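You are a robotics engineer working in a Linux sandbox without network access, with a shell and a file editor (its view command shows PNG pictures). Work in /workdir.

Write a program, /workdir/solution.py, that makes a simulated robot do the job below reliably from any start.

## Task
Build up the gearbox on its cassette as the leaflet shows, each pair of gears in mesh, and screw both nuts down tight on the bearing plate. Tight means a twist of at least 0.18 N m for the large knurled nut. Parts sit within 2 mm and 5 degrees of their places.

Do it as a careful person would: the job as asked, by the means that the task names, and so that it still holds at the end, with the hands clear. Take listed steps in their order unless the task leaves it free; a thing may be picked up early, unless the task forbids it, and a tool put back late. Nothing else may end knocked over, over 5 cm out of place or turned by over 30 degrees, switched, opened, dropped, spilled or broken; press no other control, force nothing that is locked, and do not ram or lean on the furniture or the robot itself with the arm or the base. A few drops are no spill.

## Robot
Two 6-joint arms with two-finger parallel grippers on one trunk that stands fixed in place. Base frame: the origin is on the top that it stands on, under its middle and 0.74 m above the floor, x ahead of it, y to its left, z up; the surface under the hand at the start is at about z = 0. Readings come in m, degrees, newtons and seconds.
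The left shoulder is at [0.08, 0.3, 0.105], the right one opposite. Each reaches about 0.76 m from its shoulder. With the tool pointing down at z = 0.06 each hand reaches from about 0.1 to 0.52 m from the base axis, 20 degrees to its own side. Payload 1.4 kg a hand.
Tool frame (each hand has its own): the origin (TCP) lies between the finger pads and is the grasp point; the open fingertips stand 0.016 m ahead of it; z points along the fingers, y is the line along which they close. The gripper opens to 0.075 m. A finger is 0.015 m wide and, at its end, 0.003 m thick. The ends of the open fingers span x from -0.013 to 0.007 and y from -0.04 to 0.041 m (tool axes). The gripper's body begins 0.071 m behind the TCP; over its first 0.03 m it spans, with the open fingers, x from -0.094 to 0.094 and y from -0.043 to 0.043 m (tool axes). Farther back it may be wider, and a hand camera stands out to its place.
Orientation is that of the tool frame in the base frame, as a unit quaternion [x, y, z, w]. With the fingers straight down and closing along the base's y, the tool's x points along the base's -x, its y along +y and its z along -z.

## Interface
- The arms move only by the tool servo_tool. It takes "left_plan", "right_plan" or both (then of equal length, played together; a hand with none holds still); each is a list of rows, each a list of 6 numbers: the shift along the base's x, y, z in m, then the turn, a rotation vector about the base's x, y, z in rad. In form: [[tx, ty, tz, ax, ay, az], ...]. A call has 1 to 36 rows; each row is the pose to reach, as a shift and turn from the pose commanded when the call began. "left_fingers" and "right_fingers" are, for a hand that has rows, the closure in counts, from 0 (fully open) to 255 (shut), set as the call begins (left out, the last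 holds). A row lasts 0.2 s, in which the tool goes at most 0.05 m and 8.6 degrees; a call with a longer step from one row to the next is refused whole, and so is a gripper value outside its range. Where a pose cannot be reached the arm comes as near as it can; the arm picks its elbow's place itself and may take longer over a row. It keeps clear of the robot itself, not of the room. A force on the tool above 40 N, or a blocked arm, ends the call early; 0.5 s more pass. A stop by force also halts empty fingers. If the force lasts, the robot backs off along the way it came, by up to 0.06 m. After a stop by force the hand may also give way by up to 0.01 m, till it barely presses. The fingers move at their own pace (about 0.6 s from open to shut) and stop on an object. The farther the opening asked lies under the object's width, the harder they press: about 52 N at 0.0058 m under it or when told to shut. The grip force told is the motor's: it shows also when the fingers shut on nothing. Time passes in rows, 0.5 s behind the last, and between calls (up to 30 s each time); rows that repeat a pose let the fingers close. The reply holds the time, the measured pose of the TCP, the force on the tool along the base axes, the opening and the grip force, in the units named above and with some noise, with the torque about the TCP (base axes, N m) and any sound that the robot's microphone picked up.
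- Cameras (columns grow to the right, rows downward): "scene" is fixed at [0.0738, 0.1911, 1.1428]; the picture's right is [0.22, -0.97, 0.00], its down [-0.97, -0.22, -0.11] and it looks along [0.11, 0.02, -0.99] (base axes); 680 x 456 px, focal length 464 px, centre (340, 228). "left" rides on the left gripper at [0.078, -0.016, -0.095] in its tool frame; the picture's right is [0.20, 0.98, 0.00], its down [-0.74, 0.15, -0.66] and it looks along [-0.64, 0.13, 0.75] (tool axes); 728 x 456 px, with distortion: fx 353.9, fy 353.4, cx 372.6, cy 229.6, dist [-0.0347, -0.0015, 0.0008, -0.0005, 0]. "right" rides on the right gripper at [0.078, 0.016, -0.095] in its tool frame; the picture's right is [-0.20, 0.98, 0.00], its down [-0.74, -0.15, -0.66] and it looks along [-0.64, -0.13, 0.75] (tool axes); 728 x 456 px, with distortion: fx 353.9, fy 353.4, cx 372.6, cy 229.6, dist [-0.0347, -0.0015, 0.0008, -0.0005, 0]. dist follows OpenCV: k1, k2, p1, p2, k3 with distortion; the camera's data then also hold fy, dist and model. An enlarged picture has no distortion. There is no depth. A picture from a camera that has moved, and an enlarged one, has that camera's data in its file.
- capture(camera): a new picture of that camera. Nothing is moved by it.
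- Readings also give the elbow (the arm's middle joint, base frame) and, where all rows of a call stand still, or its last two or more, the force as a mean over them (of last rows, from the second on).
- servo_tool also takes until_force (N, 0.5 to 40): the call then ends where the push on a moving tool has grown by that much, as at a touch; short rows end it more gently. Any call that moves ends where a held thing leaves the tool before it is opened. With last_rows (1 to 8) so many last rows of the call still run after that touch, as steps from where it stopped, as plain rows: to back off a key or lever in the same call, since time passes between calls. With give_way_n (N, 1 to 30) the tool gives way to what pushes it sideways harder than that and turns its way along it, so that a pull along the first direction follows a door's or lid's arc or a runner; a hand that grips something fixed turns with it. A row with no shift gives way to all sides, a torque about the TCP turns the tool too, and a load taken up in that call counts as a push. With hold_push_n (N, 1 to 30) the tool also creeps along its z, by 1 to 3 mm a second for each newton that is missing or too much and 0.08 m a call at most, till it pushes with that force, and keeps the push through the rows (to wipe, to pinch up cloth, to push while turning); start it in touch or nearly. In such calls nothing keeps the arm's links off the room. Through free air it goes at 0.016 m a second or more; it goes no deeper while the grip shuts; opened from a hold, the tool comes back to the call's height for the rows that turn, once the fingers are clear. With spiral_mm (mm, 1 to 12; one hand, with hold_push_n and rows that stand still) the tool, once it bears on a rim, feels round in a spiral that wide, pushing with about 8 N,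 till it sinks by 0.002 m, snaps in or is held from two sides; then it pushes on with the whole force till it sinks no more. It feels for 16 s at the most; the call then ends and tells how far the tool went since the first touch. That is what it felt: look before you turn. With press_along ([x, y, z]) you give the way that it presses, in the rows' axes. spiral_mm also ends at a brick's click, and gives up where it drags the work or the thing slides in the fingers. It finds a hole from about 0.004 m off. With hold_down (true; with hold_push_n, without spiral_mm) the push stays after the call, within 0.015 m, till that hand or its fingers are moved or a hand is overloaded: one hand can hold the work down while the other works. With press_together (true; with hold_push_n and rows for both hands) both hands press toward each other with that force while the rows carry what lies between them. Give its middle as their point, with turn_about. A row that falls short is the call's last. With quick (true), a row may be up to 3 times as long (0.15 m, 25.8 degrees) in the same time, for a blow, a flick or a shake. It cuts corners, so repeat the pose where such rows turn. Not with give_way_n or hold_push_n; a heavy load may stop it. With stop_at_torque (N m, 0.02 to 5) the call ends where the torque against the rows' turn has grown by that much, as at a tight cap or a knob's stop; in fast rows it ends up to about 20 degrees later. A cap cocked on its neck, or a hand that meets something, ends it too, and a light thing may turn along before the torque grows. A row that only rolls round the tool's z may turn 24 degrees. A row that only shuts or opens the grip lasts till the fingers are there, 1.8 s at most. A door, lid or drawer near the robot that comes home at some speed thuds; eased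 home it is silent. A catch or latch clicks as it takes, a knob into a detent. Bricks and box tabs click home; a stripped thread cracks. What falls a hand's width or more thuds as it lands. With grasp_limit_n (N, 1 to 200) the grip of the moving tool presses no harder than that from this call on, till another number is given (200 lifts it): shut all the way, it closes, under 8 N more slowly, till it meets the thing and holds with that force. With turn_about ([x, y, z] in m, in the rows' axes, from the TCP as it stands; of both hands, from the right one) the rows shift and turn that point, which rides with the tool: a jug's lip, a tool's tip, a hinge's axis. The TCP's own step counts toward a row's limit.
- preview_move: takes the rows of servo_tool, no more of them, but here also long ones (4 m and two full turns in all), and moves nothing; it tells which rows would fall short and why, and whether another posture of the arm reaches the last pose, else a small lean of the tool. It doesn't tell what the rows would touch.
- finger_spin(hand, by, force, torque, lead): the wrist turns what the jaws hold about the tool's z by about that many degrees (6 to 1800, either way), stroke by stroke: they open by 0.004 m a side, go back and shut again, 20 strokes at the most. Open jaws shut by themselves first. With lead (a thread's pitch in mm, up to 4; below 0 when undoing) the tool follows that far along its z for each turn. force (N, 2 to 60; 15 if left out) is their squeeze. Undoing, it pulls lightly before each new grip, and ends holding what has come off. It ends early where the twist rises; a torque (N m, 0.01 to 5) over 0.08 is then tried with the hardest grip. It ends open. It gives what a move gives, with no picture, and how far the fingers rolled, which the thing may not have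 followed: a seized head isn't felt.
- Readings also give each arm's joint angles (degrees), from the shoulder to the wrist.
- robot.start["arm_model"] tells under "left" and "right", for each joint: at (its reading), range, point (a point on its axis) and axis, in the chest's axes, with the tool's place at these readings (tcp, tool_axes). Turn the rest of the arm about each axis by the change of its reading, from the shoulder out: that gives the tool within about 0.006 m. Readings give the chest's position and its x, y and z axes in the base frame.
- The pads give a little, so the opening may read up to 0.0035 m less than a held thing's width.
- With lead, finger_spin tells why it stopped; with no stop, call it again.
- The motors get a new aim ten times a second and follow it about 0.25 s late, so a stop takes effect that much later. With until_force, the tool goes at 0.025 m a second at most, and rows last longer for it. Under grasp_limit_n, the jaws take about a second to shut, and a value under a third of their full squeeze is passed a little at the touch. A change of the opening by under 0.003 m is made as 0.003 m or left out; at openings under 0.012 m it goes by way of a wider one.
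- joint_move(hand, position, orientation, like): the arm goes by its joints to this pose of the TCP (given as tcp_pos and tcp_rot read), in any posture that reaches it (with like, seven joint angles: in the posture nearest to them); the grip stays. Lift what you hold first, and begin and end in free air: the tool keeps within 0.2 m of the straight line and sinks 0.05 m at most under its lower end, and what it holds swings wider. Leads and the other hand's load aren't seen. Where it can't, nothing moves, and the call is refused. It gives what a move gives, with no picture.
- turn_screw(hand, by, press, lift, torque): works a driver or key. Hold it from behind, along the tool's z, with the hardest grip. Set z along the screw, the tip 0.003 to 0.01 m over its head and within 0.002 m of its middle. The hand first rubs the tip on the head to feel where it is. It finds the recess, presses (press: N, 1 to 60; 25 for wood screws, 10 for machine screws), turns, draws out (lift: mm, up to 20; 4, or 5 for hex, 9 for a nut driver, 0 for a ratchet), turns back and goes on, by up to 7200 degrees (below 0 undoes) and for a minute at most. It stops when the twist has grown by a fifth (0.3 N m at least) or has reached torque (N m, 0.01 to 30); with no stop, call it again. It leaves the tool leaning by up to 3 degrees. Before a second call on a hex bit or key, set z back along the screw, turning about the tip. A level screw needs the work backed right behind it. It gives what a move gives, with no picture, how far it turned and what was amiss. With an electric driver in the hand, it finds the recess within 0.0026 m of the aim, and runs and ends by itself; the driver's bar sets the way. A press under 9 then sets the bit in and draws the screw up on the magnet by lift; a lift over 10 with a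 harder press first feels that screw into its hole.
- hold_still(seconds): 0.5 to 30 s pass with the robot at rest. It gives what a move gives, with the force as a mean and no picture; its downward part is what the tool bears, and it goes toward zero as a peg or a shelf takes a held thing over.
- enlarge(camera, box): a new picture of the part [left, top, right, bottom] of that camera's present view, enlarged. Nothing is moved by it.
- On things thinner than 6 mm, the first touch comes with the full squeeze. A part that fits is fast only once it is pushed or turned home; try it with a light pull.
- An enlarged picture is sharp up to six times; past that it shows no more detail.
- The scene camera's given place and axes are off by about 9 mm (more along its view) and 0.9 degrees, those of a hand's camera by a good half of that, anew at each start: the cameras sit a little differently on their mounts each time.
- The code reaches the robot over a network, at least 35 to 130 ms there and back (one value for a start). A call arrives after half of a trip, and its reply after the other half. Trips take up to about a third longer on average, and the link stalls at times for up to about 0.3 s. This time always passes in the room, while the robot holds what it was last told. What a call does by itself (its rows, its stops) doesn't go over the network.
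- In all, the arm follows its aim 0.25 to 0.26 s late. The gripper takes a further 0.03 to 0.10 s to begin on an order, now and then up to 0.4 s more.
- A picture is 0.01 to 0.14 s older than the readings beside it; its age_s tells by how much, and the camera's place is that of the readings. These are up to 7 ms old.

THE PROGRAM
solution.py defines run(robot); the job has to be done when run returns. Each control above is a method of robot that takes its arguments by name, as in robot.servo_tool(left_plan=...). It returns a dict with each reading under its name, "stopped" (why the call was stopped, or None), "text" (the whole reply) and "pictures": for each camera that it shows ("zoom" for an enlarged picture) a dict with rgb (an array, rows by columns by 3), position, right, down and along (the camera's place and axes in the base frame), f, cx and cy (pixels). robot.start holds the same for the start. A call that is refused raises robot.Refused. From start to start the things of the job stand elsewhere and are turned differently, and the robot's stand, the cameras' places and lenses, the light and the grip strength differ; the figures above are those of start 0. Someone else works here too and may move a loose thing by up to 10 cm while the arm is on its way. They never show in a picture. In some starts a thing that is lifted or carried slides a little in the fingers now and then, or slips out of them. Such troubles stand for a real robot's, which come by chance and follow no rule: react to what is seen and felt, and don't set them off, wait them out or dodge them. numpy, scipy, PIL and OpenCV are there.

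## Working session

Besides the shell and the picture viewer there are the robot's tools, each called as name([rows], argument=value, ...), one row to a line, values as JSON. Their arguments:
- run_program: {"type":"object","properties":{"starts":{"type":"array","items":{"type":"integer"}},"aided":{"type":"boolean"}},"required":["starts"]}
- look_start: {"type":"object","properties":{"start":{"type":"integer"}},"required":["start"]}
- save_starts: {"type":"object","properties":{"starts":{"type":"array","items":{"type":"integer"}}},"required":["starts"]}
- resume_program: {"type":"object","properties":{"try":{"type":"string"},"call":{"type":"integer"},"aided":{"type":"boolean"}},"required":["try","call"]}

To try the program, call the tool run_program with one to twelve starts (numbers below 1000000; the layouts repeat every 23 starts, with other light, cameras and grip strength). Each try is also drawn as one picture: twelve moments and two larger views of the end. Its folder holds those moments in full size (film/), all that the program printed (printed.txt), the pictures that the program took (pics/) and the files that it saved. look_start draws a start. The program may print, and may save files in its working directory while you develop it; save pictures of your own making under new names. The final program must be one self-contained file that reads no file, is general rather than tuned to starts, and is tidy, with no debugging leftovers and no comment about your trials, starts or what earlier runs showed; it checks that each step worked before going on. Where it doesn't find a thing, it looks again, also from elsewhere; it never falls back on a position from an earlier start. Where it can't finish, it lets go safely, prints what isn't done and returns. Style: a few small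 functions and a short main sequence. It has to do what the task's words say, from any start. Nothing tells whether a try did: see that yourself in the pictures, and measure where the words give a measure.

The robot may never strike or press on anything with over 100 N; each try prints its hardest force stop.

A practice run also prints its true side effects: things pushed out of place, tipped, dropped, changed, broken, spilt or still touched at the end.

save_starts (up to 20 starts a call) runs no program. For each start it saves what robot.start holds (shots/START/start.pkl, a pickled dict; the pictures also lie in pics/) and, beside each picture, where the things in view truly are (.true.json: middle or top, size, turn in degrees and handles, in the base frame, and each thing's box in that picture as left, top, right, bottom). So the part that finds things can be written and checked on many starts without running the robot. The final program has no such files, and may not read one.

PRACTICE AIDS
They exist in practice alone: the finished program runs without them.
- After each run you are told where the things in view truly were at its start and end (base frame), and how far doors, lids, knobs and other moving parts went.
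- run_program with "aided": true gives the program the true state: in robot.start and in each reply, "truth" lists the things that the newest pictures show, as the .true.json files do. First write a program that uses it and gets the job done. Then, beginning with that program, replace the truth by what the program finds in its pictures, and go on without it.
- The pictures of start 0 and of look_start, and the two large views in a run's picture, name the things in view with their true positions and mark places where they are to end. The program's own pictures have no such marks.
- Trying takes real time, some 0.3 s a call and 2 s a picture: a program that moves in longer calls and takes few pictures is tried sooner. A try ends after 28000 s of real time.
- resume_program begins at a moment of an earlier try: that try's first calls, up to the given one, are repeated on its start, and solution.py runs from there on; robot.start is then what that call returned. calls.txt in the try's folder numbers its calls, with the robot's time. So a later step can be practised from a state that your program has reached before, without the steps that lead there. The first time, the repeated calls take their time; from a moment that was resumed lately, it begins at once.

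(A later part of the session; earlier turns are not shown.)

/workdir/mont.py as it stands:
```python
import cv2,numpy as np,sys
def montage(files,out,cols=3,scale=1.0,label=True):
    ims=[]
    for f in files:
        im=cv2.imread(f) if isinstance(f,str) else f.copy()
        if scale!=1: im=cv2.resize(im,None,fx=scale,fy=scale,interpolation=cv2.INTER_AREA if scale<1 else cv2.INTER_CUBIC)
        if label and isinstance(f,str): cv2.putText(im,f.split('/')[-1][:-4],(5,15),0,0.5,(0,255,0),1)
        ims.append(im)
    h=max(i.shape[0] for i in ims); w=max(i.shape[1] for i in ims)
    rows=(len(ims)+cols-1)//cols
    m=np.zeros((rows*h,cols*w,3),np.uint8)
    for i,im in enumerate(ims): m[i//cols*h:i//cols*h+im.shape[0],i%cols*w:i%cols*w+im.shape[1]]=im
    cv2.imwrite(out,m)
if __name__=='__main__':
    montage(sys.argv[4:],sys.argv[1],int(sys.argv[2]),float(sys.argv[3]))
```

View /workdir/view/a.png

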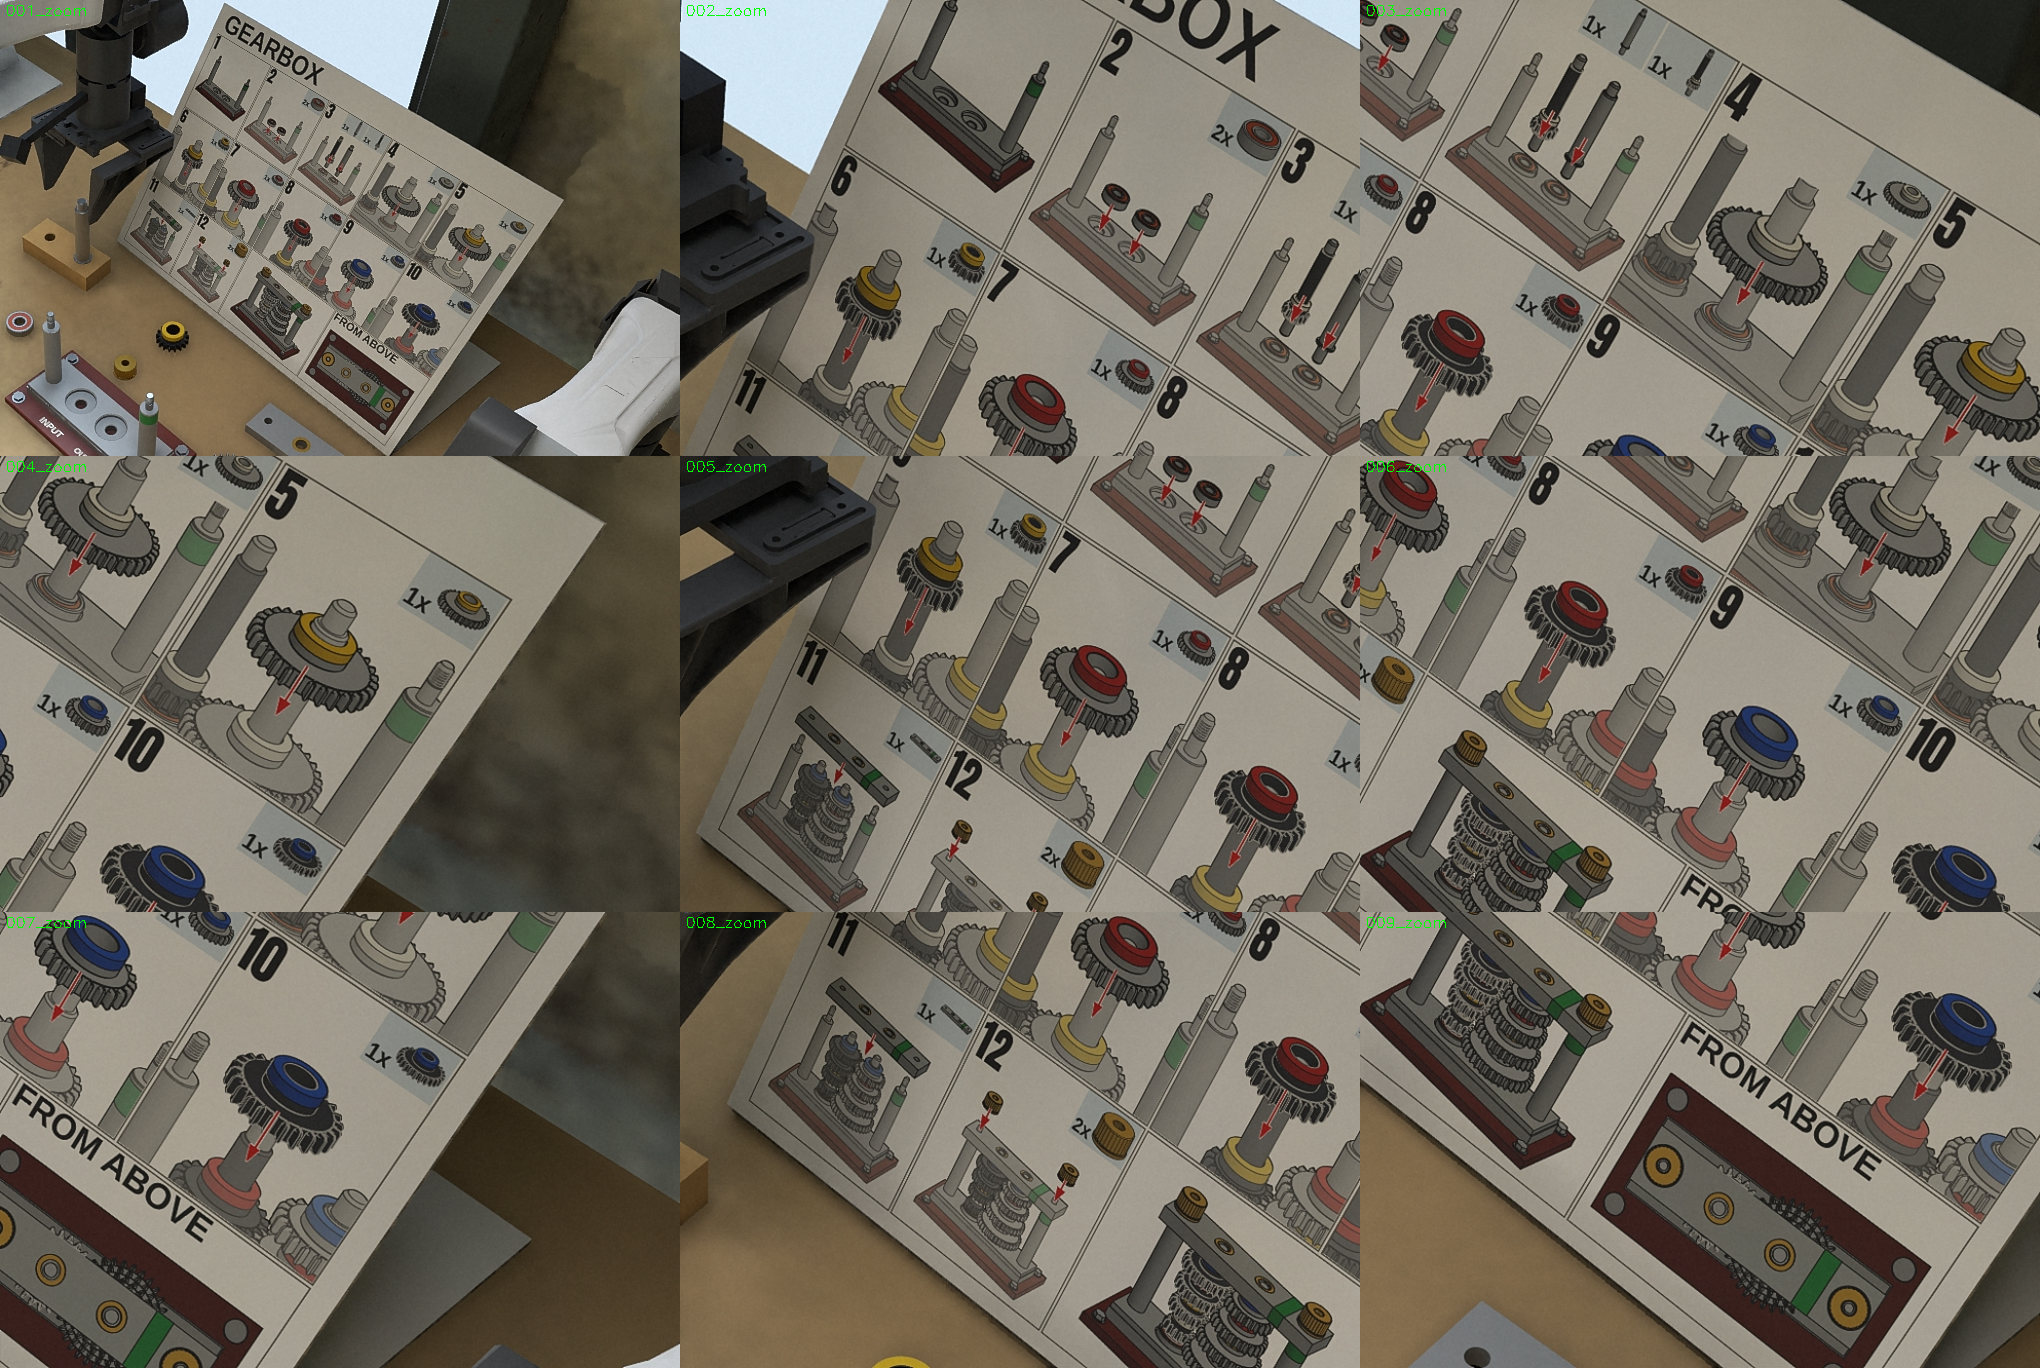

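```bash
cd /workdir
cat > kin0.py <<'E'
import pickle,numpy as np
from scipy.spatial.transform import Rotation as Rot
st=pickle.load(open('shots/0/start.pkl','rb'))
def fk(m,q):
    R=np.eye(3);p=np.zeros(3)
    for j in range(7):
        a=np.array(m['axis'][j])
        if not a.any(): continue
        r=Rot.from_rotvec(a/np.linalg.norm(a)*np.radians(q[j]-m['at'][j])).as_matrix()
        c=np.array(m['point'][j])
        p=p+R@(c-r@c);R=R@r
    return R@np.array(m['tcp'])+p+[0,0,.105],R@np.array(m['tool_axes']).T
if __name__=='__main__':
    np.set_printoptions(precision=4,suppress=True)
    for h in ['left','right']:
        m=st['arm_model'][h]
        print(fk(m,[0,0,0,90,90,90,0]))
        print(fk(m,[0,0,0,90,0,90,0]))
        print(fk(m,[0,0,0,90,0,80,0]))
        print(fk(m,[10,0,0,90,90,90,0]))
    m=st['arm_model']['left']
    for tilt in (0,5,10,15,20,30,45):
        pts=[]
        for a in np.arange(-88,118,1.):
            for b in np.arange(2,175,1.):
                c=180-tilt-a-b
                if abs(c)<=88: pts.append((a,b,c))
        pts=np.radians(np.array(pts))
        # planar model
        def pl(a,b,c):
            r=.02+.264*np.sin(a)+.2522*np.sin(a+b-np.radians(13.75))
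            z=.105+.264*np.cos(a)+.2522*np.cos(a+b-np.radians(13.75))
            t=a+b+c
            r=r+.2403*np.sin(t)+.044*np.cos(t); z=z+.2403*np.cos(t)-.044*np.sin(t)
            return r,z
        r,z=pl(*pts.T)
        print(tilt,[(zz,round(r[abs(z-zz)<.002].min(),3),round(r[abs(z-zz)<.002].max(),3)) for zz in (.015,.06,.1,.12,.14,.15,.16,.17,.2,.25) if (abs(z-zz)<.002).any()].__repr__().replace('np.float64',''))
    print(pl(*np.radians([25.28,76.55,79.14])))
E
python3 kin0.py
python3 - <<'E'
import pickle,numpy as np
lay=pickle.load(open('/workdir/layouts.pkl','rb'))
for s,th in lay.items():
    o=[]
    for k,t in th.items():
        if any(w in k[0] for w in('gear ','bearing','shaft','nut')) or k[0].endswith('gear'):
            c=np.array(t['centre'][:2]); dl=np.linalg.norm(c-[.06,.3]); dr=np.linalg.norm(c-[.06,-.3])
            if k[0]=='shaft block': continue
            d=dr if s in(13,16,18,21) else dl
            if d>.46 or d<.15: o.append(f"{''.join(w[0] for w in k[0].split())} {dl:.2f}/{dr:.2f}")
    print(s,' | '.join(o))
E
```

```text
(array([0.2809, 0.3   , 0.1887]), array([[-1.    , -0.    , -0.0001],
       [ 0.    ,  1.    ,  0.    ],
       [ 0.0001, -0.    , -1.    ]]))
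(array([0.5653, 0.3   , 0.3849]), array([[-0.0001, -0.    ,  1.    ],
       [ 0.0001,  1.    ,  0.0001],
       [-1.    ,  0.    , -0.0001]]))
(array([0.5627, 0.2711, 0.3849]), array([[-0.0001,  0.1736,  0.9848],
       [ 0.0001,  0.9849, -0.1736],
       [-1.    ,  0.    , -0.0001]]))
(array([0.2776, 0.2616, 0.1887]), array([[-0.9848,  0.1737, -0.0001],
       [ 0.1737,  0.9848,  0.    ],
       [ 0.0001, -0.    , -1.    ]]))
(array([ 0.281 , -0.3   ,  0.1887]), array([[-1.    ,  0.    ,  0.0001],
       [-0.    ,  1.    , -0.0001],
       [-0.0001, -0.0001, -1.    ]]))
(array([ 0.5653, -0.3   ,  0.385 ]), array([[ 0.0001,  0.    ,  1.    ],
       [ 0.    ,  1.    , -0.    ],
       [-1.    ,  0.0001,  0.0001]]))
(array([ 0.5627, -0.2711,  0.385 ]), array([[ 0.0001, -0.1736,  0.9848],
       [ 0.    ,  0.9848,  0.1736],
       [-1.    ,  0.0001,  0.0001]]))
(array([ 0.2776, -0.2616,  0.1887]), array([[-0.9848, -0.1736,  0.0001],
       [-0.1737,  0.9848, -0.    ],
       [-0.0001, -0.0001, -1.    ]]))
0 [(0.015, (-0.022), (0.468)), (0.06, (0.002), (0.444)), (0.1, (0.033), (0.413)), (0.12, (0.053), (0.393)), (0.14, (0.083), (0.363)), (0.15, (0.099), (0.347)), (0.16, (0.12), (0.326)), (0.17, (0.146), (0.3))]
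5 [(0.015, (-0.012), (0.49)), (0.06, (0.006), (0.472)), (0.1, (0.033), (0.444)), (0.12, (0.052), (0.425)), (0.14, (0.072), (0.405)), (0.15, (0.083), (0.394)), (0.16, (0.099), (0.379)), (0.17, (0.119), (0.358)), (0.2, (0.225), (0.252))]
10 [(0.015, (-0.005), (0.511)), (0.06, (0.011), (0.494)), (0.1, (0.034), (0.472)), (0.12, (0.047), (0.458)), (0.14, (0.066), (0.439)), (0.15, (0.076), (0.429)), (0.16, (0.087), (0.419)), (0.17, (0.101), (0.404)), (0.2, (0.154), (0.352))]
15 [(0.015, (0.004), (0.532)), (0.06, (0.015), (0.517)), (0.1, (0.032), (0.498)), (0.12, (0.043), (0.486)), (0.14, (0.06), (0.47)), (0.15, (0.066), (0.464)), (0.16, (0.075), (0.455)), (0.17, (0.085), (0.445)), (0.2, (0.125), (0.405))]
20 [(0.015, (0.012), (0.555)), (0.06, (0.019), (0.538)), (0.1, (0.032), (0.519)), (0.12, (0.042), (0.508)), (0.14, (0.054), (0.497)), (0.15, (0.059), (0.492)), (0.16, (0.067), (0.483)), (0.17, (0.076), (0.475)), (0.2, (0.106), (0.445)), (0.25, (0.198), (0.352))]
30 [(0.015, (0.053), (0.599)), (0.06, (0.027), (0.584)), (0.1, (0.036), (0.567)), (0.12, (0.038), (0.556)), (0.14, (0.045), (0.545)), (0.15, (0.049), (0.538)), (0.16, (0.053), (0.533)), (0.17, (0.059), (0.526)), (0.2, (0.077), (0.504)), (0.25, (0.128), (0.453))]
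45 [(0.015, (0.126), (0.663)), (0.06, (0.1), (0.651)), (0.1, (0.065), (0.636)), (0.12, (0.037), (0.627)), (0.14, (0.038), (0.617)), (0.15, (0.036), (0.613)), (0.16, (0.037), (0.606)), (0.17, (0.039), (0.602)), (0.2, (0.047), (0.582)), (0.25, (0.071), (0.543))]
(np.float64(0.336735859397156), np.float64(0.11264618938306983))
0 wbog 0.46/0.51 | rbog 0.52/0.37 | bbog 0.15/0.52 | bp 0.66/0.52
1 bbog 0.46/0.57 | bp 0.54/0.49
2 bb 0.10/0.61 | bbog 0.48/0.24 | bp 0.61/0.45
3 bb 0.15/0.69 | rbog 0.61/0.34 | bp 0.66/0.50 | lkn 0.49/0.51
4 wbog 0.48/0.45 | ybog 0.49/0.14 | ybig 0.13/0.48 | rbog 0.59/0.29 | bbog 0.54/0.38 | bp 0.56/0.18
5 rbog 0.60/0.35 | bbog 0.53/0.17 | bp 0.53/0.46 | lkn 0.10/0.55
6 wbog 0.48/0.43 | bbog 0.53/0.33
7 bb 0.13/0.59 | ybog 0.51/0.32 | rbog 0.49/0.45 | bbog 0.62/0.26 | lkn 0.60/0.44
8 rbog 0.55/0.31 | bbig 0.46/0.86 | bp 0.46/0.42
9 ybig 0.15/0.73 | rbog 0.50/0.34 | bbog 0.64/0.44 | bp 0.51/0.50
10 wbog 0.15/0.51 | rbog 0.59/0.34 | bp 0.51/0.51
11 ybog 0.55/0.27 | ybig 0.11/0.56 | bbig 0.13/0.65 | bp 0.50/0.43
12 ybog 0.47/0.14 | rbog 0.53/0.25 | bbog 0.49/0.37 | bp 0.54/0.47
13 bbog 0.51/0.13
14 ybog 0.56/0.29 | bp 0.52/0.20 | lkn 0.51/0.53
15 ybog 0.56/0.25 | rbig 0.48/0.90 | bp 0.46/0.44 | lkn 0.60/0.45 | lkn 0.51/0.35
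16 bb 0.40/0.51 | is 0.47/0.14 | wbog 0.63/0.10 | lkn 0.72/0.12
17 is 0.13/0.57 | ybog 0.48/0.24 | bbog 0.57/0.21 | bp 0.51/0.40
18 ybog 0.59/0.14 | rbig 0.33/0.49 | lkn 0.51/0.11
19 bb 0.50/0.52 | ybog 0.56/0.22 | bp 0.57/0.34
20 wbog 0.50/0.33 | ybog 0.65/0.28 | bp 0.47/0.51 | lkn 0.15/0.66
21 is 0.36/0.48 | os 0.53/0.48 | wbog 0.97/0.48 | rbig 0.53/0.13 | bbig 0.62/0.13
22 bbig 0.12/0.58 | bp 0.60/0.35 | lkn 0.50/0.39 | lkn 0.51/0.52
```

```bash
cd /workdir; cat > solution.py <<'E'
import numpy as np, time, os
def run(robot):
    print(os.getcwd(), [a for a in dir(robot) if not a.startswith('_')])
    def go(rows,**k):
        t=time.time()
        r=robot.servo_tool(left_plan=[[float(x) for x in a] for a in rows],**k)
        print('real',round(time.time()-t,2),list(r.keys()),list(r.get('pictures',{}).keys()))
        print(r['text'])
        return r
    def show(r): print(r['t'],r['left_tcp_pos'],r['left_tcp_rot'],r['left_ft_force'],r['left_joint angles'],r['stopped'])
    def q(rows,**k):
        r=robot.servo_tool(left_plan=[[float(x) for x in a] for a in rows],**k); show(r); return r
    p=robot.preview_move(left_plan=[[0,0,.04,0,0,0],[0,0,.08,0,0,0]]); print(p)
    go([[0,0,.01,0,0,0],[0,0,.02,0,0,0],[0,0,.03,0,0,0]])
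    go([[-.03*i,0,.004*i,0,0,0] for i in range(1,5)])
    q([[0,0,0,0,0,0]])
    for ax in range(3):
        for d in [.001]*6+[-.001]*8+[.001]*2:
            v=[0]*6; v[ax]=d
            q([v])
        print()
    t=time.time(); r=robot.capture(camera='left'); print('real',time.time()-t, r['text'], list(r.keys()))
    t=time.time(); r=robot.enlarge(camera='left',box=[250,100,490,250]); print('real',time.time()-t, r['text'], list(r.keys()))
    print({a:b for a,b in r['pictures']['zoom'].items() if a!='rgb'}, r['pictures']['zoom']['rgb'].shape)
    r=robot.enlarge(camera='left',box=[0,0,728,456]); print(r['text'])
    print({a:b for a,b in r['pictures']['zoom'].items() if a!='rgb'}, r['pictures']['zoom']['rgb'].shape)
E
```

```text
(no output)
```

run_program(starts=[7])

```text
start 7: the program ran to its end; ended at 40 s after 55 calls; force stops 0; side effects: none; picture: runs/006_start7/film.png
truly, at the start (base frame, m): ball bearing middle [0.213, 0.077, 0.005], turned -178.0 degrees; ball bearing middle [0.187, 0.273, 0.005], turned -10.0 degrees; input shaft middle [0.269, 0.276, 0.054], turned -60.0 degrees; output shaft middle [0.419, 0.247, 0.059], turned -123.0 degrees; white banded output gear middle [0.193, 0.166, 0.01], turned 27.0 degrees; yellow banded output gear middle [0.335, -0.134, 0.01], turned -174.0 degrees; yellow banded input gear middle [0.406, 0.164, 0.01], turned 168.0 degrees; red banded output gear middle [0.421, -0.025, 0.01], turned -127.0 degrees; red banded input gear middle [0.456, 0.461, 0.01], turned 146.0 degrees; blue banded output gear middle [0.321, -0.266, 0.01], turned 167.0 degrees; blue banded input gear middle [0.254, 0.491, 0.01], turned 2.0 degrees; bearing plate middle [0.214, -0.015, 0.006], turned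 171.0 degrees; large knurled nut middle [0.436, 0.091, 0.008], turned -129.0 degrees; large knurled nut middle [0.469, -0.136, 0.008], turned 156.0 degrees; shaft block middle [0.434, 0.27, 0.012], turned -123.0 degrees; gearbox leaflet middle [0.631, 0.108, 0.133], turned -90.0 degrees
truly, at the end (base frame, m): ball bearing middle [0.213, 0.077, 0.005], turned -178.0 degrees; ball bearing middle [0.187, 0.273, 0.005], turned -10.0 degrees; input shaft middle [0.269, 0.276, 0.054], turned -60.0 degrees; output shaft middle [0.419, 0.247, 0.059], turned -123.0 degrees; white banded output gear middle [0.193, 0.166, 0.01], turned 27.0 degrees; yellow banded output gear middle [0.335, -0.134, 0.01], turned -174.0 degrees; yellow banded input gear middle [0.406, 0.164, 0.01], turned 168.0 degrees; red banded output gear middle [0.421, -0.025, 0.01], turned -127.0 degrees; red banded input gear middle [0.456, 0.461, 0.01], turned 146.0 degrees; blue banded output gear middle [0.321, -0.266, 0.01], turned 167.0 degrees; blue banded input gear middle [0.254, 0.491, 0.01], turned 2.0 degrees; bearing plate middle [0.214, -0.015, 0.006], turned 171.0 degrees; large knurled nut middle [0.436, 0.091, 0.008], turned -129.0 degrees; large knurled nut middle [0.469, -0.136, 0.008], turned 156.0 degrees; shaft block middle [0.434, 0.27, 0.012], turned -123.0 degrees; blue relay middle [0.294, 0.558, 0.022], turned -90.0 degrees
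0.8, -0.7, 0.0, 96.7, 85.2, 89.5, 1.0] None
30.1 [0.2773, 0.295, 0.1638] [-0.002, 1.0, -0.004, -0.011] [-0.5, -0.4, -1.7] [0.8, -0.7, 0.0, 96.7, 85.3, 89.5, 1.0] None
30.8 [0.2774, 0.2944, 0.165] [0.0, 1.0, -0.003, -0.011] [-2.5, 0.4, -1.9] [0.9, -0.7, 0.0, 96.4, 85.5, 89.5, 1.0] None
31.6 [0.2775, 0.2947, 0.166] [-0.001, 1.0, -0.003, -0.01] [-0.8, 0.6, -1.0] [0.8, -0.7, 0.0, 96.2, 85.7, 89.5, 1.0] None
32.4 [0.2771, 0.2947, 0.1666] [-0.001, 1.0, -0.004, -0.011] [-1.1, -0.1, -0.2] [0.8, -0.7, 0.0, 96.1, 85.9, 89.5, 1.0] None
33.1 [0.2772, 0.2946, 0.1666] [-0.001, 1.0, -0.004, -0.011] [-1.4, 0.9, -0.8] [0.9, -0.7, 0.0, 96.1, 85.9, 89.5, 1.0] None
33.9 [0.2774, 0.2945, 0.1666] [-0.001, 1.0, -0.004, -0.011] [-0.3, 0.9, 0.5] [0.9, -0.7, 0.0, 96.1, 85.8, 89.5, 1.0] None
34.6 [0.2776, 0.295, 0.1665] [-0.002, 1.0, -0.004, -0.01] [0.5, 0.7, 1.2] [0.8, -0.7, 0.0, 96.1, 85.8, 89.6, 0.9] None
35.4 [0.2778, 0.2943, 0.1663] [-0.001, 1.0, -0.004, -0.01] [-0.9, 1.1, -0.7] [0.9, -0.7, 0.0, 96.1, 85.7, 89.5, 1.0] None
36.2 [0.278, 0.2947, 0.1661] [-0.001, 1.0, -0.004, -0.009] [1.7, 0.2, 1.1] [0.8, -0.7, 0.0, 96.1, 85.6, 89.5, 1.0] None
36.9 [0.2782, 0.2949, 0.1652] [-0.001, 1.0, -0.004, -0.009] [0.6, 0.5, 1.1] [0.8, -0.7, 0.0, 96.4, 85.4, 89.5, 1.0] None
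37.7 [0.2781, 0.2949, 0.1644] [-0.001, 1.0, -0.004, -0.009] [2.3, -0.3, 1.6] [0.8, -0.7, 0.0, 96.6, 85.2, 89.5, 1.0] None
38.5 [0.2783, 0.2949, 0.1637] [-0.001, 1.0, -0.004, -0.009] [1.4, 0.6, 1.1] [0.8, -0.7, 0.0, 96.8, 84.9, 89.5, 1.0] None
39.2 [0.2778, 0.295, 0.1633] [-0.002, 1.0, -0.003, -0.01] [2.2, 0.5, 1.0] [0.8, -0.7, 0.0, 96.9, 85.0, 89.5, 0.9] None
40.0 [0.2778, 0.2946, 0.1632] [-0.001, 1.0, -0.003, -0.01] [0.1, 1.2, 0.7] [0.8, -0.7, 0.0, 96.9, 85.0, 89.5, 1.0] None

real 1.3376381397247314 taken ['stopped', 'text', 'taken', 'pictures']
real 0.6981701850891113 2.99 times; it has an f, cx and cy of its own ['stopped', 'text', '2.99 times; it has an f, cx and cy of its own', 'pictures']
{'position': array([0.2026, 0.2784, 0.2579]), 'right': array([-0.2057,  0.9786, -0.0012]), 'down': array([0.7515, 0.1588, 0.6404]), 'along': array([ 0.6268,  0.1309, -0.7681]), 'f': 1058.5, 'cx': 371.6, 'cy': 392.1, 'age_s': 0.044} (453, 728, 3)
0.93 times; it has an f, cx and cy of its own
{'position': array([0.2026, 0.2784, 0.2578]), 'right': array([-0.2061,  0.9785, -0.0012]), 'down': array([0.7513, 0.1591, 0.6405]), 'along': array([ 0.627 ,  0.1312, -0.7679]), 'f': 329.0, 'cx': 370.5, 'cy': 229.1, 'age_s': 0.037} (453, 728, 3)
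```

```bash
cd /workdir; d=$(ls -d runs/* | tail -1); cat $d/printed.txt | cut -c1-260; ls $d/pics | head -20
```

```text
/workdir/runs/006_start7 ['Refused', 'start']
{'stopped': None, 'text': 'left hand would fall short: row 1, 2 (row 1: joint 4 at its end (1 is at the shoulder); short by 0.009 m and 0.0 degrees; no clear posture reaches the last pose from here; it does with the tool turned by [11.0, -11.0, 0.0] degrees ab
real 0.74 ['stopped', 'text', 't', 'left_tcp_pos', 'left_tcp_rot', 'left_ft_force', 'left_torque', 'left_grip_width', 'left_grip_force', 'left_joint angles', 'left_elbow', 'right_tcp_pos', 'right_tcp_rot', 'right_ft_force', 'right_torque', 'right_grip_width', 
t: 1.2
left_tcp_pos: [0.3963, 0.2942, 0.1486]
left_tcp_rot: [0.0, 1.0, -0.004, -0.005]
left_ft_force: [-5.2, 0.8, -3.0]
left_torque: [-0.05, -0.05, -0.02]
left_grip_width: 0.0749
left_grip_force: 0.0
left_joint angles: [0.7, 25.6, 0.0, 67.7, 87.2, 89.6, 0.7]
left_elbow: [0.1942, 0.2981, 0.343]
right_tcp_pos: [0.3986, -0.2948, 0.1275]
right_tcp_rot: [0.0, 1.0, 0.005, -0.011]
right_ft_force: [0.2, 0.8, 0.6]
right_torque: [-0.02, -0.02, -0.01]
right_grip_width: 0.0749
right_grip_force: 0.1
right_joint angles: [0.5, 26.3, 0.0, 71.7, 83.3, 89.4, 0.5]
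right_elbow: [0.197, -0.299, 0.3421]
left joints allow a turn about the tool's z of: [120.0, -120.0]
chest position: [-0.0001, -0.0002, 0.1051]
chest axes: [[1.0, 0.0, 0.0], [0.0, 1.0, 0.0], [0.0, 0.0, 1.0]]
real 0.8 ['stopped', 'text', 't', 'left_tcp_pos', 'left_tcp_rot', 'left_ft_force', 'left_torque', 'left_grip_width', 'left_grip_force', 'left_joint angles', 'left_elbow', 'right_tcp_pos', 'right_tcp_rot', 'right_ft_force', 'right_torque', 'right_grip_width', '
t: 2.6
left_tcp_pos: [0.2795, 0.2956, 0.1638]
left_tcp_rot: [0.0, 1.0, -0.003, -0.01]
left_ft_force: [3.1, 0.7, 1.9]
left_torque: [0.03, 0.03, -0.01]
left_grip_width: 0.0749
left_grip_force: 0.0
left_joint angles: [0.7, -0.4, 0.0, 96.4, 85.1, 89.5, 0.7]
left_elbow: [0.078, 0.3, 0.3689]
right_tcp_pos: [0.3986, -0.2948, 0.1275]
right_tcp_rot: [0.0, 1.0, 0.005, -0.011]
right_ft_force: [-0.2, 0.7, 0.5]
right_torque: [-0.01, -0.01, -0.02]
right_grip_width: 0.0749
right_grip_force: 0.2
right_joint angles: [0.5, 26.3, 0.0, 71.7, 83.3, 89.4, 0.5]
right_elbow: [0.197, -0.299, 0.3421]
left joints allow a turn about the tool's z of: [120.0, -120.0]
chest position: [-0.0001, -0.0002, 0.1051]
chest axes: [[1.0, 0.0, 0.0], [0.0, 1.0, 0.0], [0.0, 0.0, 1.0]]
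3.3 [0.279, 0.2957, 0.1636] [0.0, 1.0, -0.003, -0.011] [2.0, 0.6, 1.3] [0.7, -0.4, 0.0, 96.5, 85.2, 89.5, 0.6] None
4.1 [0.279, 0.2956, 0.1636] [0.0, 1.0, -0.003, -0.011] [-0.6, 0.6, -1.3] [0.7, -0.4, 0.0, 96.5, 85.2, 89.5, 0.7] None
4.9 [0.279, 0.2959, 0.1636] [0.0, 1.0, -0.003, -0.011] [0.0, -0.3, 0.5] [0.6, -0.4, 0.0, 96.5, 85.2, 89.6, 0.6] None
5.6 [0.2791, 0.2958, 0.1635] [0.0, 1.0, -0.003, -0.011] [-0.7, 1.4, -0.9] [0.6, -0.4, 0.0, 96.5, 85.2, 89.6, 0.6] None
6.4 [0.2791, 0.2957, 0.1635] [0.0, 1.0, -0.003, -0.011] [-1.6, 0.4, -0.8] [0.7, -0.4, 0.0, 96.4, 85.2, 89.5, 0.6] None
7.2 [0.2798, 0.2957, 0.1637] [0.0, 1.0, -0.004, -0.01] [-2.4, -0.1, -0.7] [0.7, -0.3, 0.0, 96.3, 85.2, 89.6, 0.6] None
8.0 [0.28, 0.2955, 0.1634] [0.0, 1.0, -0.004, -0.011] [-1.8, 1.1, -1.4] [0.7, -0.2, 0.0, 96.2, 85.2, 89.5, 0.7] None
8.8 [0.2799, 0.2956, 0.1635] [0.0, 1.0, -0.004, -0.011] [-1.9, 0.7, -1.9] [0.7, -0.2, 0.0, 96.2, 85.2, 89.5, 0.7] None
9.5 [0.2799, 0.2957, 0.1635] [0.0, 1.0, -0.004, -0.011] [-1.1, 0.4, -0.9] [0.7, -0.2, 0.0, 96.2, 85.2, 89.5, 0.7] None
10.3 [0.2799, 0.2958, 0.1636] [0.0, 1.0, -0.004, -0.011] [0.4, 0.3, 0.3] [0.6, -0.2, 0.0, 96.2, 85.2, 89.6, 0.7] None
11.1 [0.2799, 0.2956, 0.1637] [0.0, 1.0, -0.004, -0.011] [0.5, 0.8, -0.2] [0.7, -0.2, 0.0, 96.2, 85.2, 89.5, 0.7] None
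11.8 [0.2796, 0.2956, 0.1635] [0.0, 1.0, -0.004, -0.011] [1.8, 0.2, -0.2] [0.7, -0.3, 0.0, 96.3, 85.2, 89.5, 0.7] None
12.6 [0.2794, 0.2956, 0.1636] [0.0, 1.0, -0.004, -0.011] [1.4, 0.5, 0.7] [0.7, -0.3, 0.0, 96.3, 85.2, 89.5, 0.7] None
13.3 [0.2779, 0.2956, 0.1635] [0.0, 1.0, -0.004, -0.011] [2.2, 0.7, 2.1] [0.7, -0.7, 0.0, 96.7, 85.1, 89.5, 0.7] None
14.1 [0.2779, 0.2957, 0.1635] [0.0, 1.0, -0.004, -0.011] [1.8, -0.4, 0.1] [0.7, -0.7, 0.0, 96.7, 85.1, 89.5, 0.7] None
14.9 [0.2779, 0.2957, 0.1635] [0.0, 1.0, -0.004, -0.011] [1.7, 0.5, 1.8] [0.7, -0.7, 0.0, 96.7, 85.1, 89.5, 0.7] None
15.6 [0.2778, 0.2956, 0.1635] [0.0, 1.0, -0.004, -0.011] [0.6, 0.4, 0.2] [0.7, -0.7, 0.0, 96.7, 85.2, 89.5, 0.7] None

16.4 [0.2778, 0.296, 0.1635] [0.0, 1.0, -0.004, -0.011] [1.2, 0.1, 0.0] [0.6, -0.7, 0.0, 96.7, 85.2, 89.6, 0.7] None
17.1 [0.2775, 0.2966, 0.1636] [-0.002, 1.0, -0.003, -0.01] [0.2, 0.7, -0.2] [0.5, -0.7, 0.0, 96.7, 85.2, 89.6, 0.6] None
17.9 [0.2775, 0.297, 0.1636] [-0.002, 1.0, -0.003, -0.01] [0.5, -0.5, -0.6] [0.4, -0.7, 0.0, 96.7, 85.2, 89.6, 0.6] None
18.7 [0.2776, 0.2975, 0.1635] [-0.002, 1.0, -0.003, -0.01] [0.2, -0.4, -0.4] [0.3, -0.7, 0.0, 96.7, 85.2, 89.6, 0.5] None
19.4 [0.2779, 0.2982, 0.1636] [-0.002, 1.0, -0.003, -0.01] [1.6, 0.2, -0.7] [0.1, -0.7, 0.0, 96.7, 85.2, 89.6, 0.4] None
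20.2 [0.2776, 0.2991, 0.1635] [-0.002, 1.0, -0.003, -0.01] [0.3, -0.9, 0.0] [-0.1, -0.7, 0.0, 96.7, 85.2, 89.6, 0.2] None
20.9 [0.2777, 0.299, 0.1635] [-0.002, 1.0, -0.003, -0.01] [0.1, -0.6, 0.5] [-0.1, -0.7, 0.0, 96.7, 85.2, 89.6, 0.2] None
21.7 [0.2778, 0.2987, 0.1635] [-0.002, 1.0, -0.003, -0.01] [0.9, 0.7, 0.6] [0.0, -0.7, 0.0, 96.7, 85.1, 89.6, 0.3] None
22.5 [0.2779, 0.2978, 0.1637] [-0.002, 1.0, -0.003, -0.01] [1.2, 0.7, 1.1] [0.1, -0.7, 0.0, 96.7, 85.1, 89.6, 0.3] None
23.2 [0.2779, 0.2976, 0.1636] [-0.001, 1.0, -0.003, -0.01] [1.8, -0.3, 1.1] [0.2, -0.7, 0.0, 96.7, 85.1, 89.6, 0.3] None
24.0 [0.278, 0.2973, 0.1635] [-0.001, 1.0, -0.003, -0.01] [0.9, 1.3, 1.6] [0.3, -0.7, 0.0, 96.8, 85.1, 89.6, 0.4] None
24.8 [0.2776, 0.2965, 0.1636] [-0.001, 1.0, -0.003, -0.01] [0.5, 0.6, 0.4] [0.5, -0.7, 0.0, 96.8, 85.1, 89.6, 0.6] None
25.5 [0.2778, 0.2958, 0.1634] [-0.001, 1.0, -0.003, -0.01] [0.0, 0.0, -0.8] [0.6, -0.7, 0.0, 96.8, 85.1, 89.5, 0.7] None
26.3 [0.2777, 0.2942, 0.1635] [0.0, 1.0, -0.003, -0.011] [0.6, 0.9, 0.5] [1.0, -0.7, 0.0, 96.8, 85.2, 89.5, 1.0] None
27.0 [0.2777, 0.2945, 0.1635] [-0.001, 1.0, -0.004, -0.011] [0.1, 0.3, 0.5] [0.9, -0.7, 0.0, 96.8, 85.2, 89.5, 1.0] None
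27.8 [0.2776, 0.2955, 0.1636] [-0.002, 1.0, -0.003, -0.01] [0.5, -0.4, 1.0] [0.7, -0.7, 0.0, 96.8, 85.2, 89.6, 0.9] None

28.6 [0.2774, 0.2951, 0.1637] [-0.002, 1.0, -0.003, -0.01] [0.7, -0.3, -0.6] [0.8, -0.7, 0.0, 96.7, 85.2, 89.5, 1.0] None
29.3 [0.2775, 0.2951, 0.1637] [-0.002, 1.0, -0.003, -0.01] [-1.0, 0.7, 0.0] [0.8, -0.7, 0.0, 96.7, 85.2, 89.5, 1.0] None
30.1 [0.2773, 0.295, 0.1638] [-0.002, 1.0, -0.004, -0.011] [-0.5, -0.4, -1.7] [0.8, -0.7, 0.0, 96.7, 85.3, 89.5, 1.0] None
30.8 [0.2774, 0.2944, 0.165] [0.0, 1.0, -0.003, -0.011] [-2.5, 0.4, -1.9] [0.9, -0.7, 0.0, 96.4, 85.5, 89.5, 1.0] None
31.6 [0.2775, 0.2947, 0.166] [-0.001, 1.0, -0.003, -0.01] [-0.8, 0.6, -1.0] [0.8, -0.7, 0.0, 96.2, 85.7, 89.5, 1.0] None
32.4 [0.2771, 0.2947, 0.1666] [-0.001, 1.0, -0.004, -0.011] [-1.1, -0.1, -0.2] [0.8, -0.7, 0.0, 96.1, 85.9, 89.5, 1.0] None
33.1 [0.2772, 0.2946, 0.1666] [-0.001, 1.0, -0.004, -0.011] [-1.4, 0.9, -0.8] [0.9, -0.7, 0.0, 96.1, 85.9, 89.5, 1.0] None
33.9 [0.2774, 0.2945, 0.1666] [-0.001, 1.0, -0.004, -0.011] [-0.3, 0.9, 0.5] [0.9, -0.7, 0.0, 96.1, 85.8, 89.5, 1.0] None
34.6 [0.2776, 0.295, 0.1665] [-0.002, 1.0, -0.004, -0.01] [0.5, 0.7, 1.2] [0.8, -0.7, 0.0, 96.1, 85.8, 89.6, 0.9] None
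35.4 [0.2778, 0.2943, 0.1663] [-0.001, 1.0, -0.004, -0.01] [-0.9, 1.1, -0.7] [0.9, -0.7, 0.0, 96.1, 85.7, 89.5, 1.0] None
36.2 [0.278, 0.2947, 0.1661] [-0.001, 1.0, -0.004, -0.009] [1.7, 0.2, 1.1] [0.8, -0.7, 0.0, 96.1, 85.6, 89.5, 1.0] None
36.9 [0.2782, 0.2949, 0.1652] [-0.001, 1.0, -0.004, -0.009] [0.6, 0.5, 1.1] [0.8, -0.7, 0.0, 96.4, 85.4, 89.5, 1.0] None
37.7 [0.2781, 0.2949, 0.1644] [-0.001, 1.0, -0.004, -0.009] [2.3, -0.3, 1.6] [0.8, -0.7, 0.0, 96.6, 85.2, 89.5, 1.0] None
38.5 [0.2783, 0.2949, 0.1637] [-0.001, 1.0, -0.004, -0.009] [1.4, 0.6, 1.1] [0.8, -0.7, 0.0, 96.8, 84.9, 89.5, 1.0] None
39.2 [0.2778, 0.295, 0.1633] [-0.002, 1.0, -0.003, -0.01] [2.2, 0.5, 1.0] [0.8, -0.7, 0.0, 96.9, 85.0, 89.5, 0.9] None
40.0 [0.2778, 0.2946, 0.1632] [-0.001, 1.0, -0.003, -0.01] [0.1, 1.2, 0.7] [0.8, -0.7, 0.0, 96.9, 85.0, 89.5, 1.0] None

real 1.3376381397247314 taken ['stopped', 'text', 'taken', 'pictures']
real 0.6981701850891113 2.99 times; it has an f, cx and cy of its own ['stopped', 'text', '2.99 times; it has an f, cx and cy of its own', 'pictures']
{'position': array([0.2026, 0.2784, 0.2579]), 'right': array([-0.2057,  0.9786, -0.0012]), 'down': array([0.7515, 0.1588, 0.6404]), 'along': array([ 0.6268,  0.1309, -0.7681]), 'f': 1058.5, 'cx': 371.6, 'cy': 392.1, 'age_s': 0.044} (453, 728, 3)
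0.93 times; it has an f, cx and cy of its own
{'position': array([0.2026, 0.2784, 0.2578]), 'right': array([-0.2061,  0.9785, -0.0012]), 'down': array([0.7513, 0.1591, 0.6405]), 'along': array([ 0.627 ,  0.1312, -0.7679]), 'f': 329.0, 'cx': 370.5, 'cy': 229.1, 'age_s': 0.037} (453, 728, 3)
000_left.json
000_left.png
000_right.json
000_right.png
000_scene.json
000_scene.png
060_left.json
060_left.png
061_zoom.json
061_zoom.png
062_zoom.json
062_zoom.png
```

```bash
cd /workdir; d=$(ls -d runs/* | tail -1); head -3 $d/printed.txt | cut -c1-700; python3 mont.py view/a.png 2 1 $d/pics/06*.png
```

```text
/workdir/runs/006_start7 ['Refused', 'start']
{'stopped': None, 'text': 'left hand would fall short: row 1, 2 (row 1: joint 4 at its end (1 is at the shoulder); short by 0.009 m and 0.0 degrees; no clear posture reaches the last pose from here; it does with the tool turned by [11.0, -11.0, 0.0] degrees about the base axes)', 'left hand would fall short': 'row 1, 2 (row 1: joint 4 at its end (1 is at the shoulder); short by 0.009 m and 0.0 degrees; no clear posture reaches the last pose from here; it does with the tool turned by [11.0, -11.0, 0.0] degrees about the base axes)', 'pictures': {}}
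real 0.74 ['stopped', 'text', 't', 'left_tcp_pos', 'left_tcp_rot', 'left_ft_force', 'left_torque', 'left_grip_width', 'left_grip_force', 'left_joint angles', 'left_elbow', 'right_tcp_pos', 'right_tcp_rot', 'right_ft_force', 'right_torque', 'right_grip_width', 'right_grip_force', 'right_joint angles', 'right_elbow', "left joints allow a turn about the tool's z of", 'chest position', 'chest axes', 'pictures'] []
```

View /workdir/view/a.png

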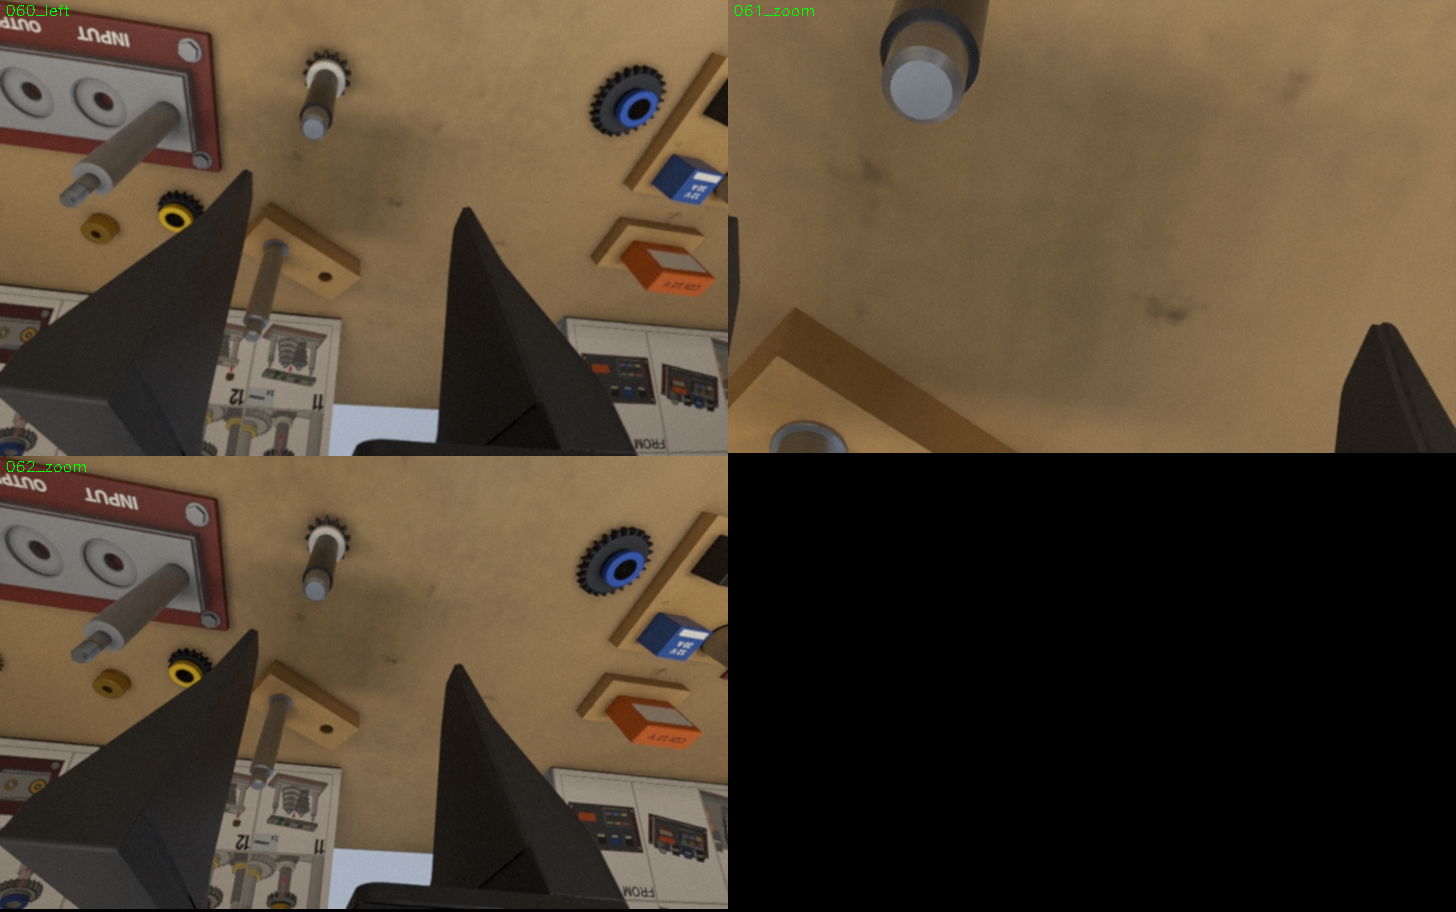

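```bash
cd /workdir; cat > solution.py <<'E'
import numpy as np
def proj(p,X):
    d=np.array(X)-p['position']; z=d@p['along']
    return np.array([p['cx']+p['f']*(d@p['right'])/z,p['cy']+p['f']*(d@p['down'])/z]),z
def run(robot):
    sc=robot.start['pictures']['scene']
    def zoom(X,h):
        u,z=proj(sc,X); s=max(38,sc['f']*h/z/2)
        b=[u[0]-s*1.49,u[1]-s,u[0]+s*1.49,u[1]+s]
        b=[max(0,b[0]),max(0,b[1]),min(680,b[2]),min(456,b[3])]
        robot.enlarge(camera='scene',box=[int(x) for x in b])
    t=np.array(robot.start['left_tcp_pos'])
    zoom(t+[0,0,.08],.26)
    zoom(t+[0,0,.03],.12)
    for th in robot.start['truth']:
        if th['name'] in('input shaft','output shaft'): zoom(th['centre'],.13)
    zoom([.3,.15,.06],.18)
    r=robot.servo_tool(left_plan=[[-.01*i,0,.004*i,0,0,.14*i] for i in range(1,12)])
    t=np.array(r['left_tcp_pos'])
    zoom(t+[0,0,.08],.26)
E
```

```text
(no output)
```

run_program(starts=[38], aided=true)

```text
start 38: the program ran to its end; ended at 3 s after 7 calls; force stops 0; side effects: none; picture: runs/007_start38/film.png
truly, at the start (base frame, m): ball bearing middle [0.166, 0.152, 0.005], turned 46.0 degrees; ball bearing middle [0.259, 0.512, 0.005], turned 12.0 degrees; input shaft middle [0.238, 0.294, 0.054], turned 143.0 degrees; output shaft middle [0.469, 0.323, 0.059], turned -99.0 degrees; white banded output gear middle [0.46, 0.234, 0.01], turned 159.0 degrees; yellow banded output gear middle [0.291, -0.212, 0.01], turned 142.0 degrees; yellow banded input gear middle [0.316, 0.315, 0.01], turned 168.0 degrees; red banded output gear middle [0.173, -0.144, 0.01], turned 91.0 degrees; red banded input gear middle [0.508, 0.484, 0.01], turned 147.0 degrees; blue banded output gear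 middle [0.248, 0.0, 0.01], turned -102.0 degrees; blue banded input gear middle [0.441, 0.087, 0.01], turned 4.0 degrees; bearing plate middle [0.396, -0.016, 0.006], turned 171.0 degrees; large knurled nut middle [0.481, -0.129, 0.008], turned -105.0 degrees; large knurled nut middle [0.359, -0.119, 0.008], turned -10.0 degrees; shaft block middle [0.473, 0.35, 0.012], turned -99.0 degrees; gearbox leaflet middle [0.631, 0.158, 0.133], turned -90.0 degrees
truly, at the end (base frame, m): ball bearing middle [0.166, 0.152, 0.005], turned 46.0 degrees; ball bearing middle [0.259, 0.512, 0.005], turned 12.0 degrees; input shaft middle [0.238, 0.294, 0.054], turned 143.0 degrees; output shaft middle [0.469, 0.323, 0.059], turned -99.0 degrees; white banded output gear middle [0.46, 0.234, 0.01], turned 159.0 degrees; yellow banded output gear middle [0.291, -0.212, 0.01], turned 142.0 degrees; yellow banded input gear middle [0.316, 0.315, 0.01], turned 168.0 degrees; red banded output gear middle [0.173, -0.144, 0.01], turned 91.0 degrees; red banded input gear middle [0.508, 0.484, 0.01], turned 147.0 degrees; blue banded output gear middle [0.248, 0.0, 0.01], turned -102.0 degrees; blue banded input gear middle [0.441, 0.087, 0.01], turned 4.0 degrees; bearing plate middle [0.396, -0.016, 0.006], turned 171.0 degrees; large knurled nut middle [0.481, -0.129, 0.008], turned -105.0 degrees; large knurled nut middle [0.359, -0.119, 0.008], turned -10.0 degrees; shaft block middle [0.473, 0.35, 0.012], turned -99.0 degrees; blue relay middle [0.294, 0.608, 0.022], turned -90.0 degrees
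```

```bash
cd /workdir; d=$(ls -d runs/* | tail -1); python3 mont.py view/a.png 3 1 $d/pics/*zoom.png
```

```text
(no output)
```

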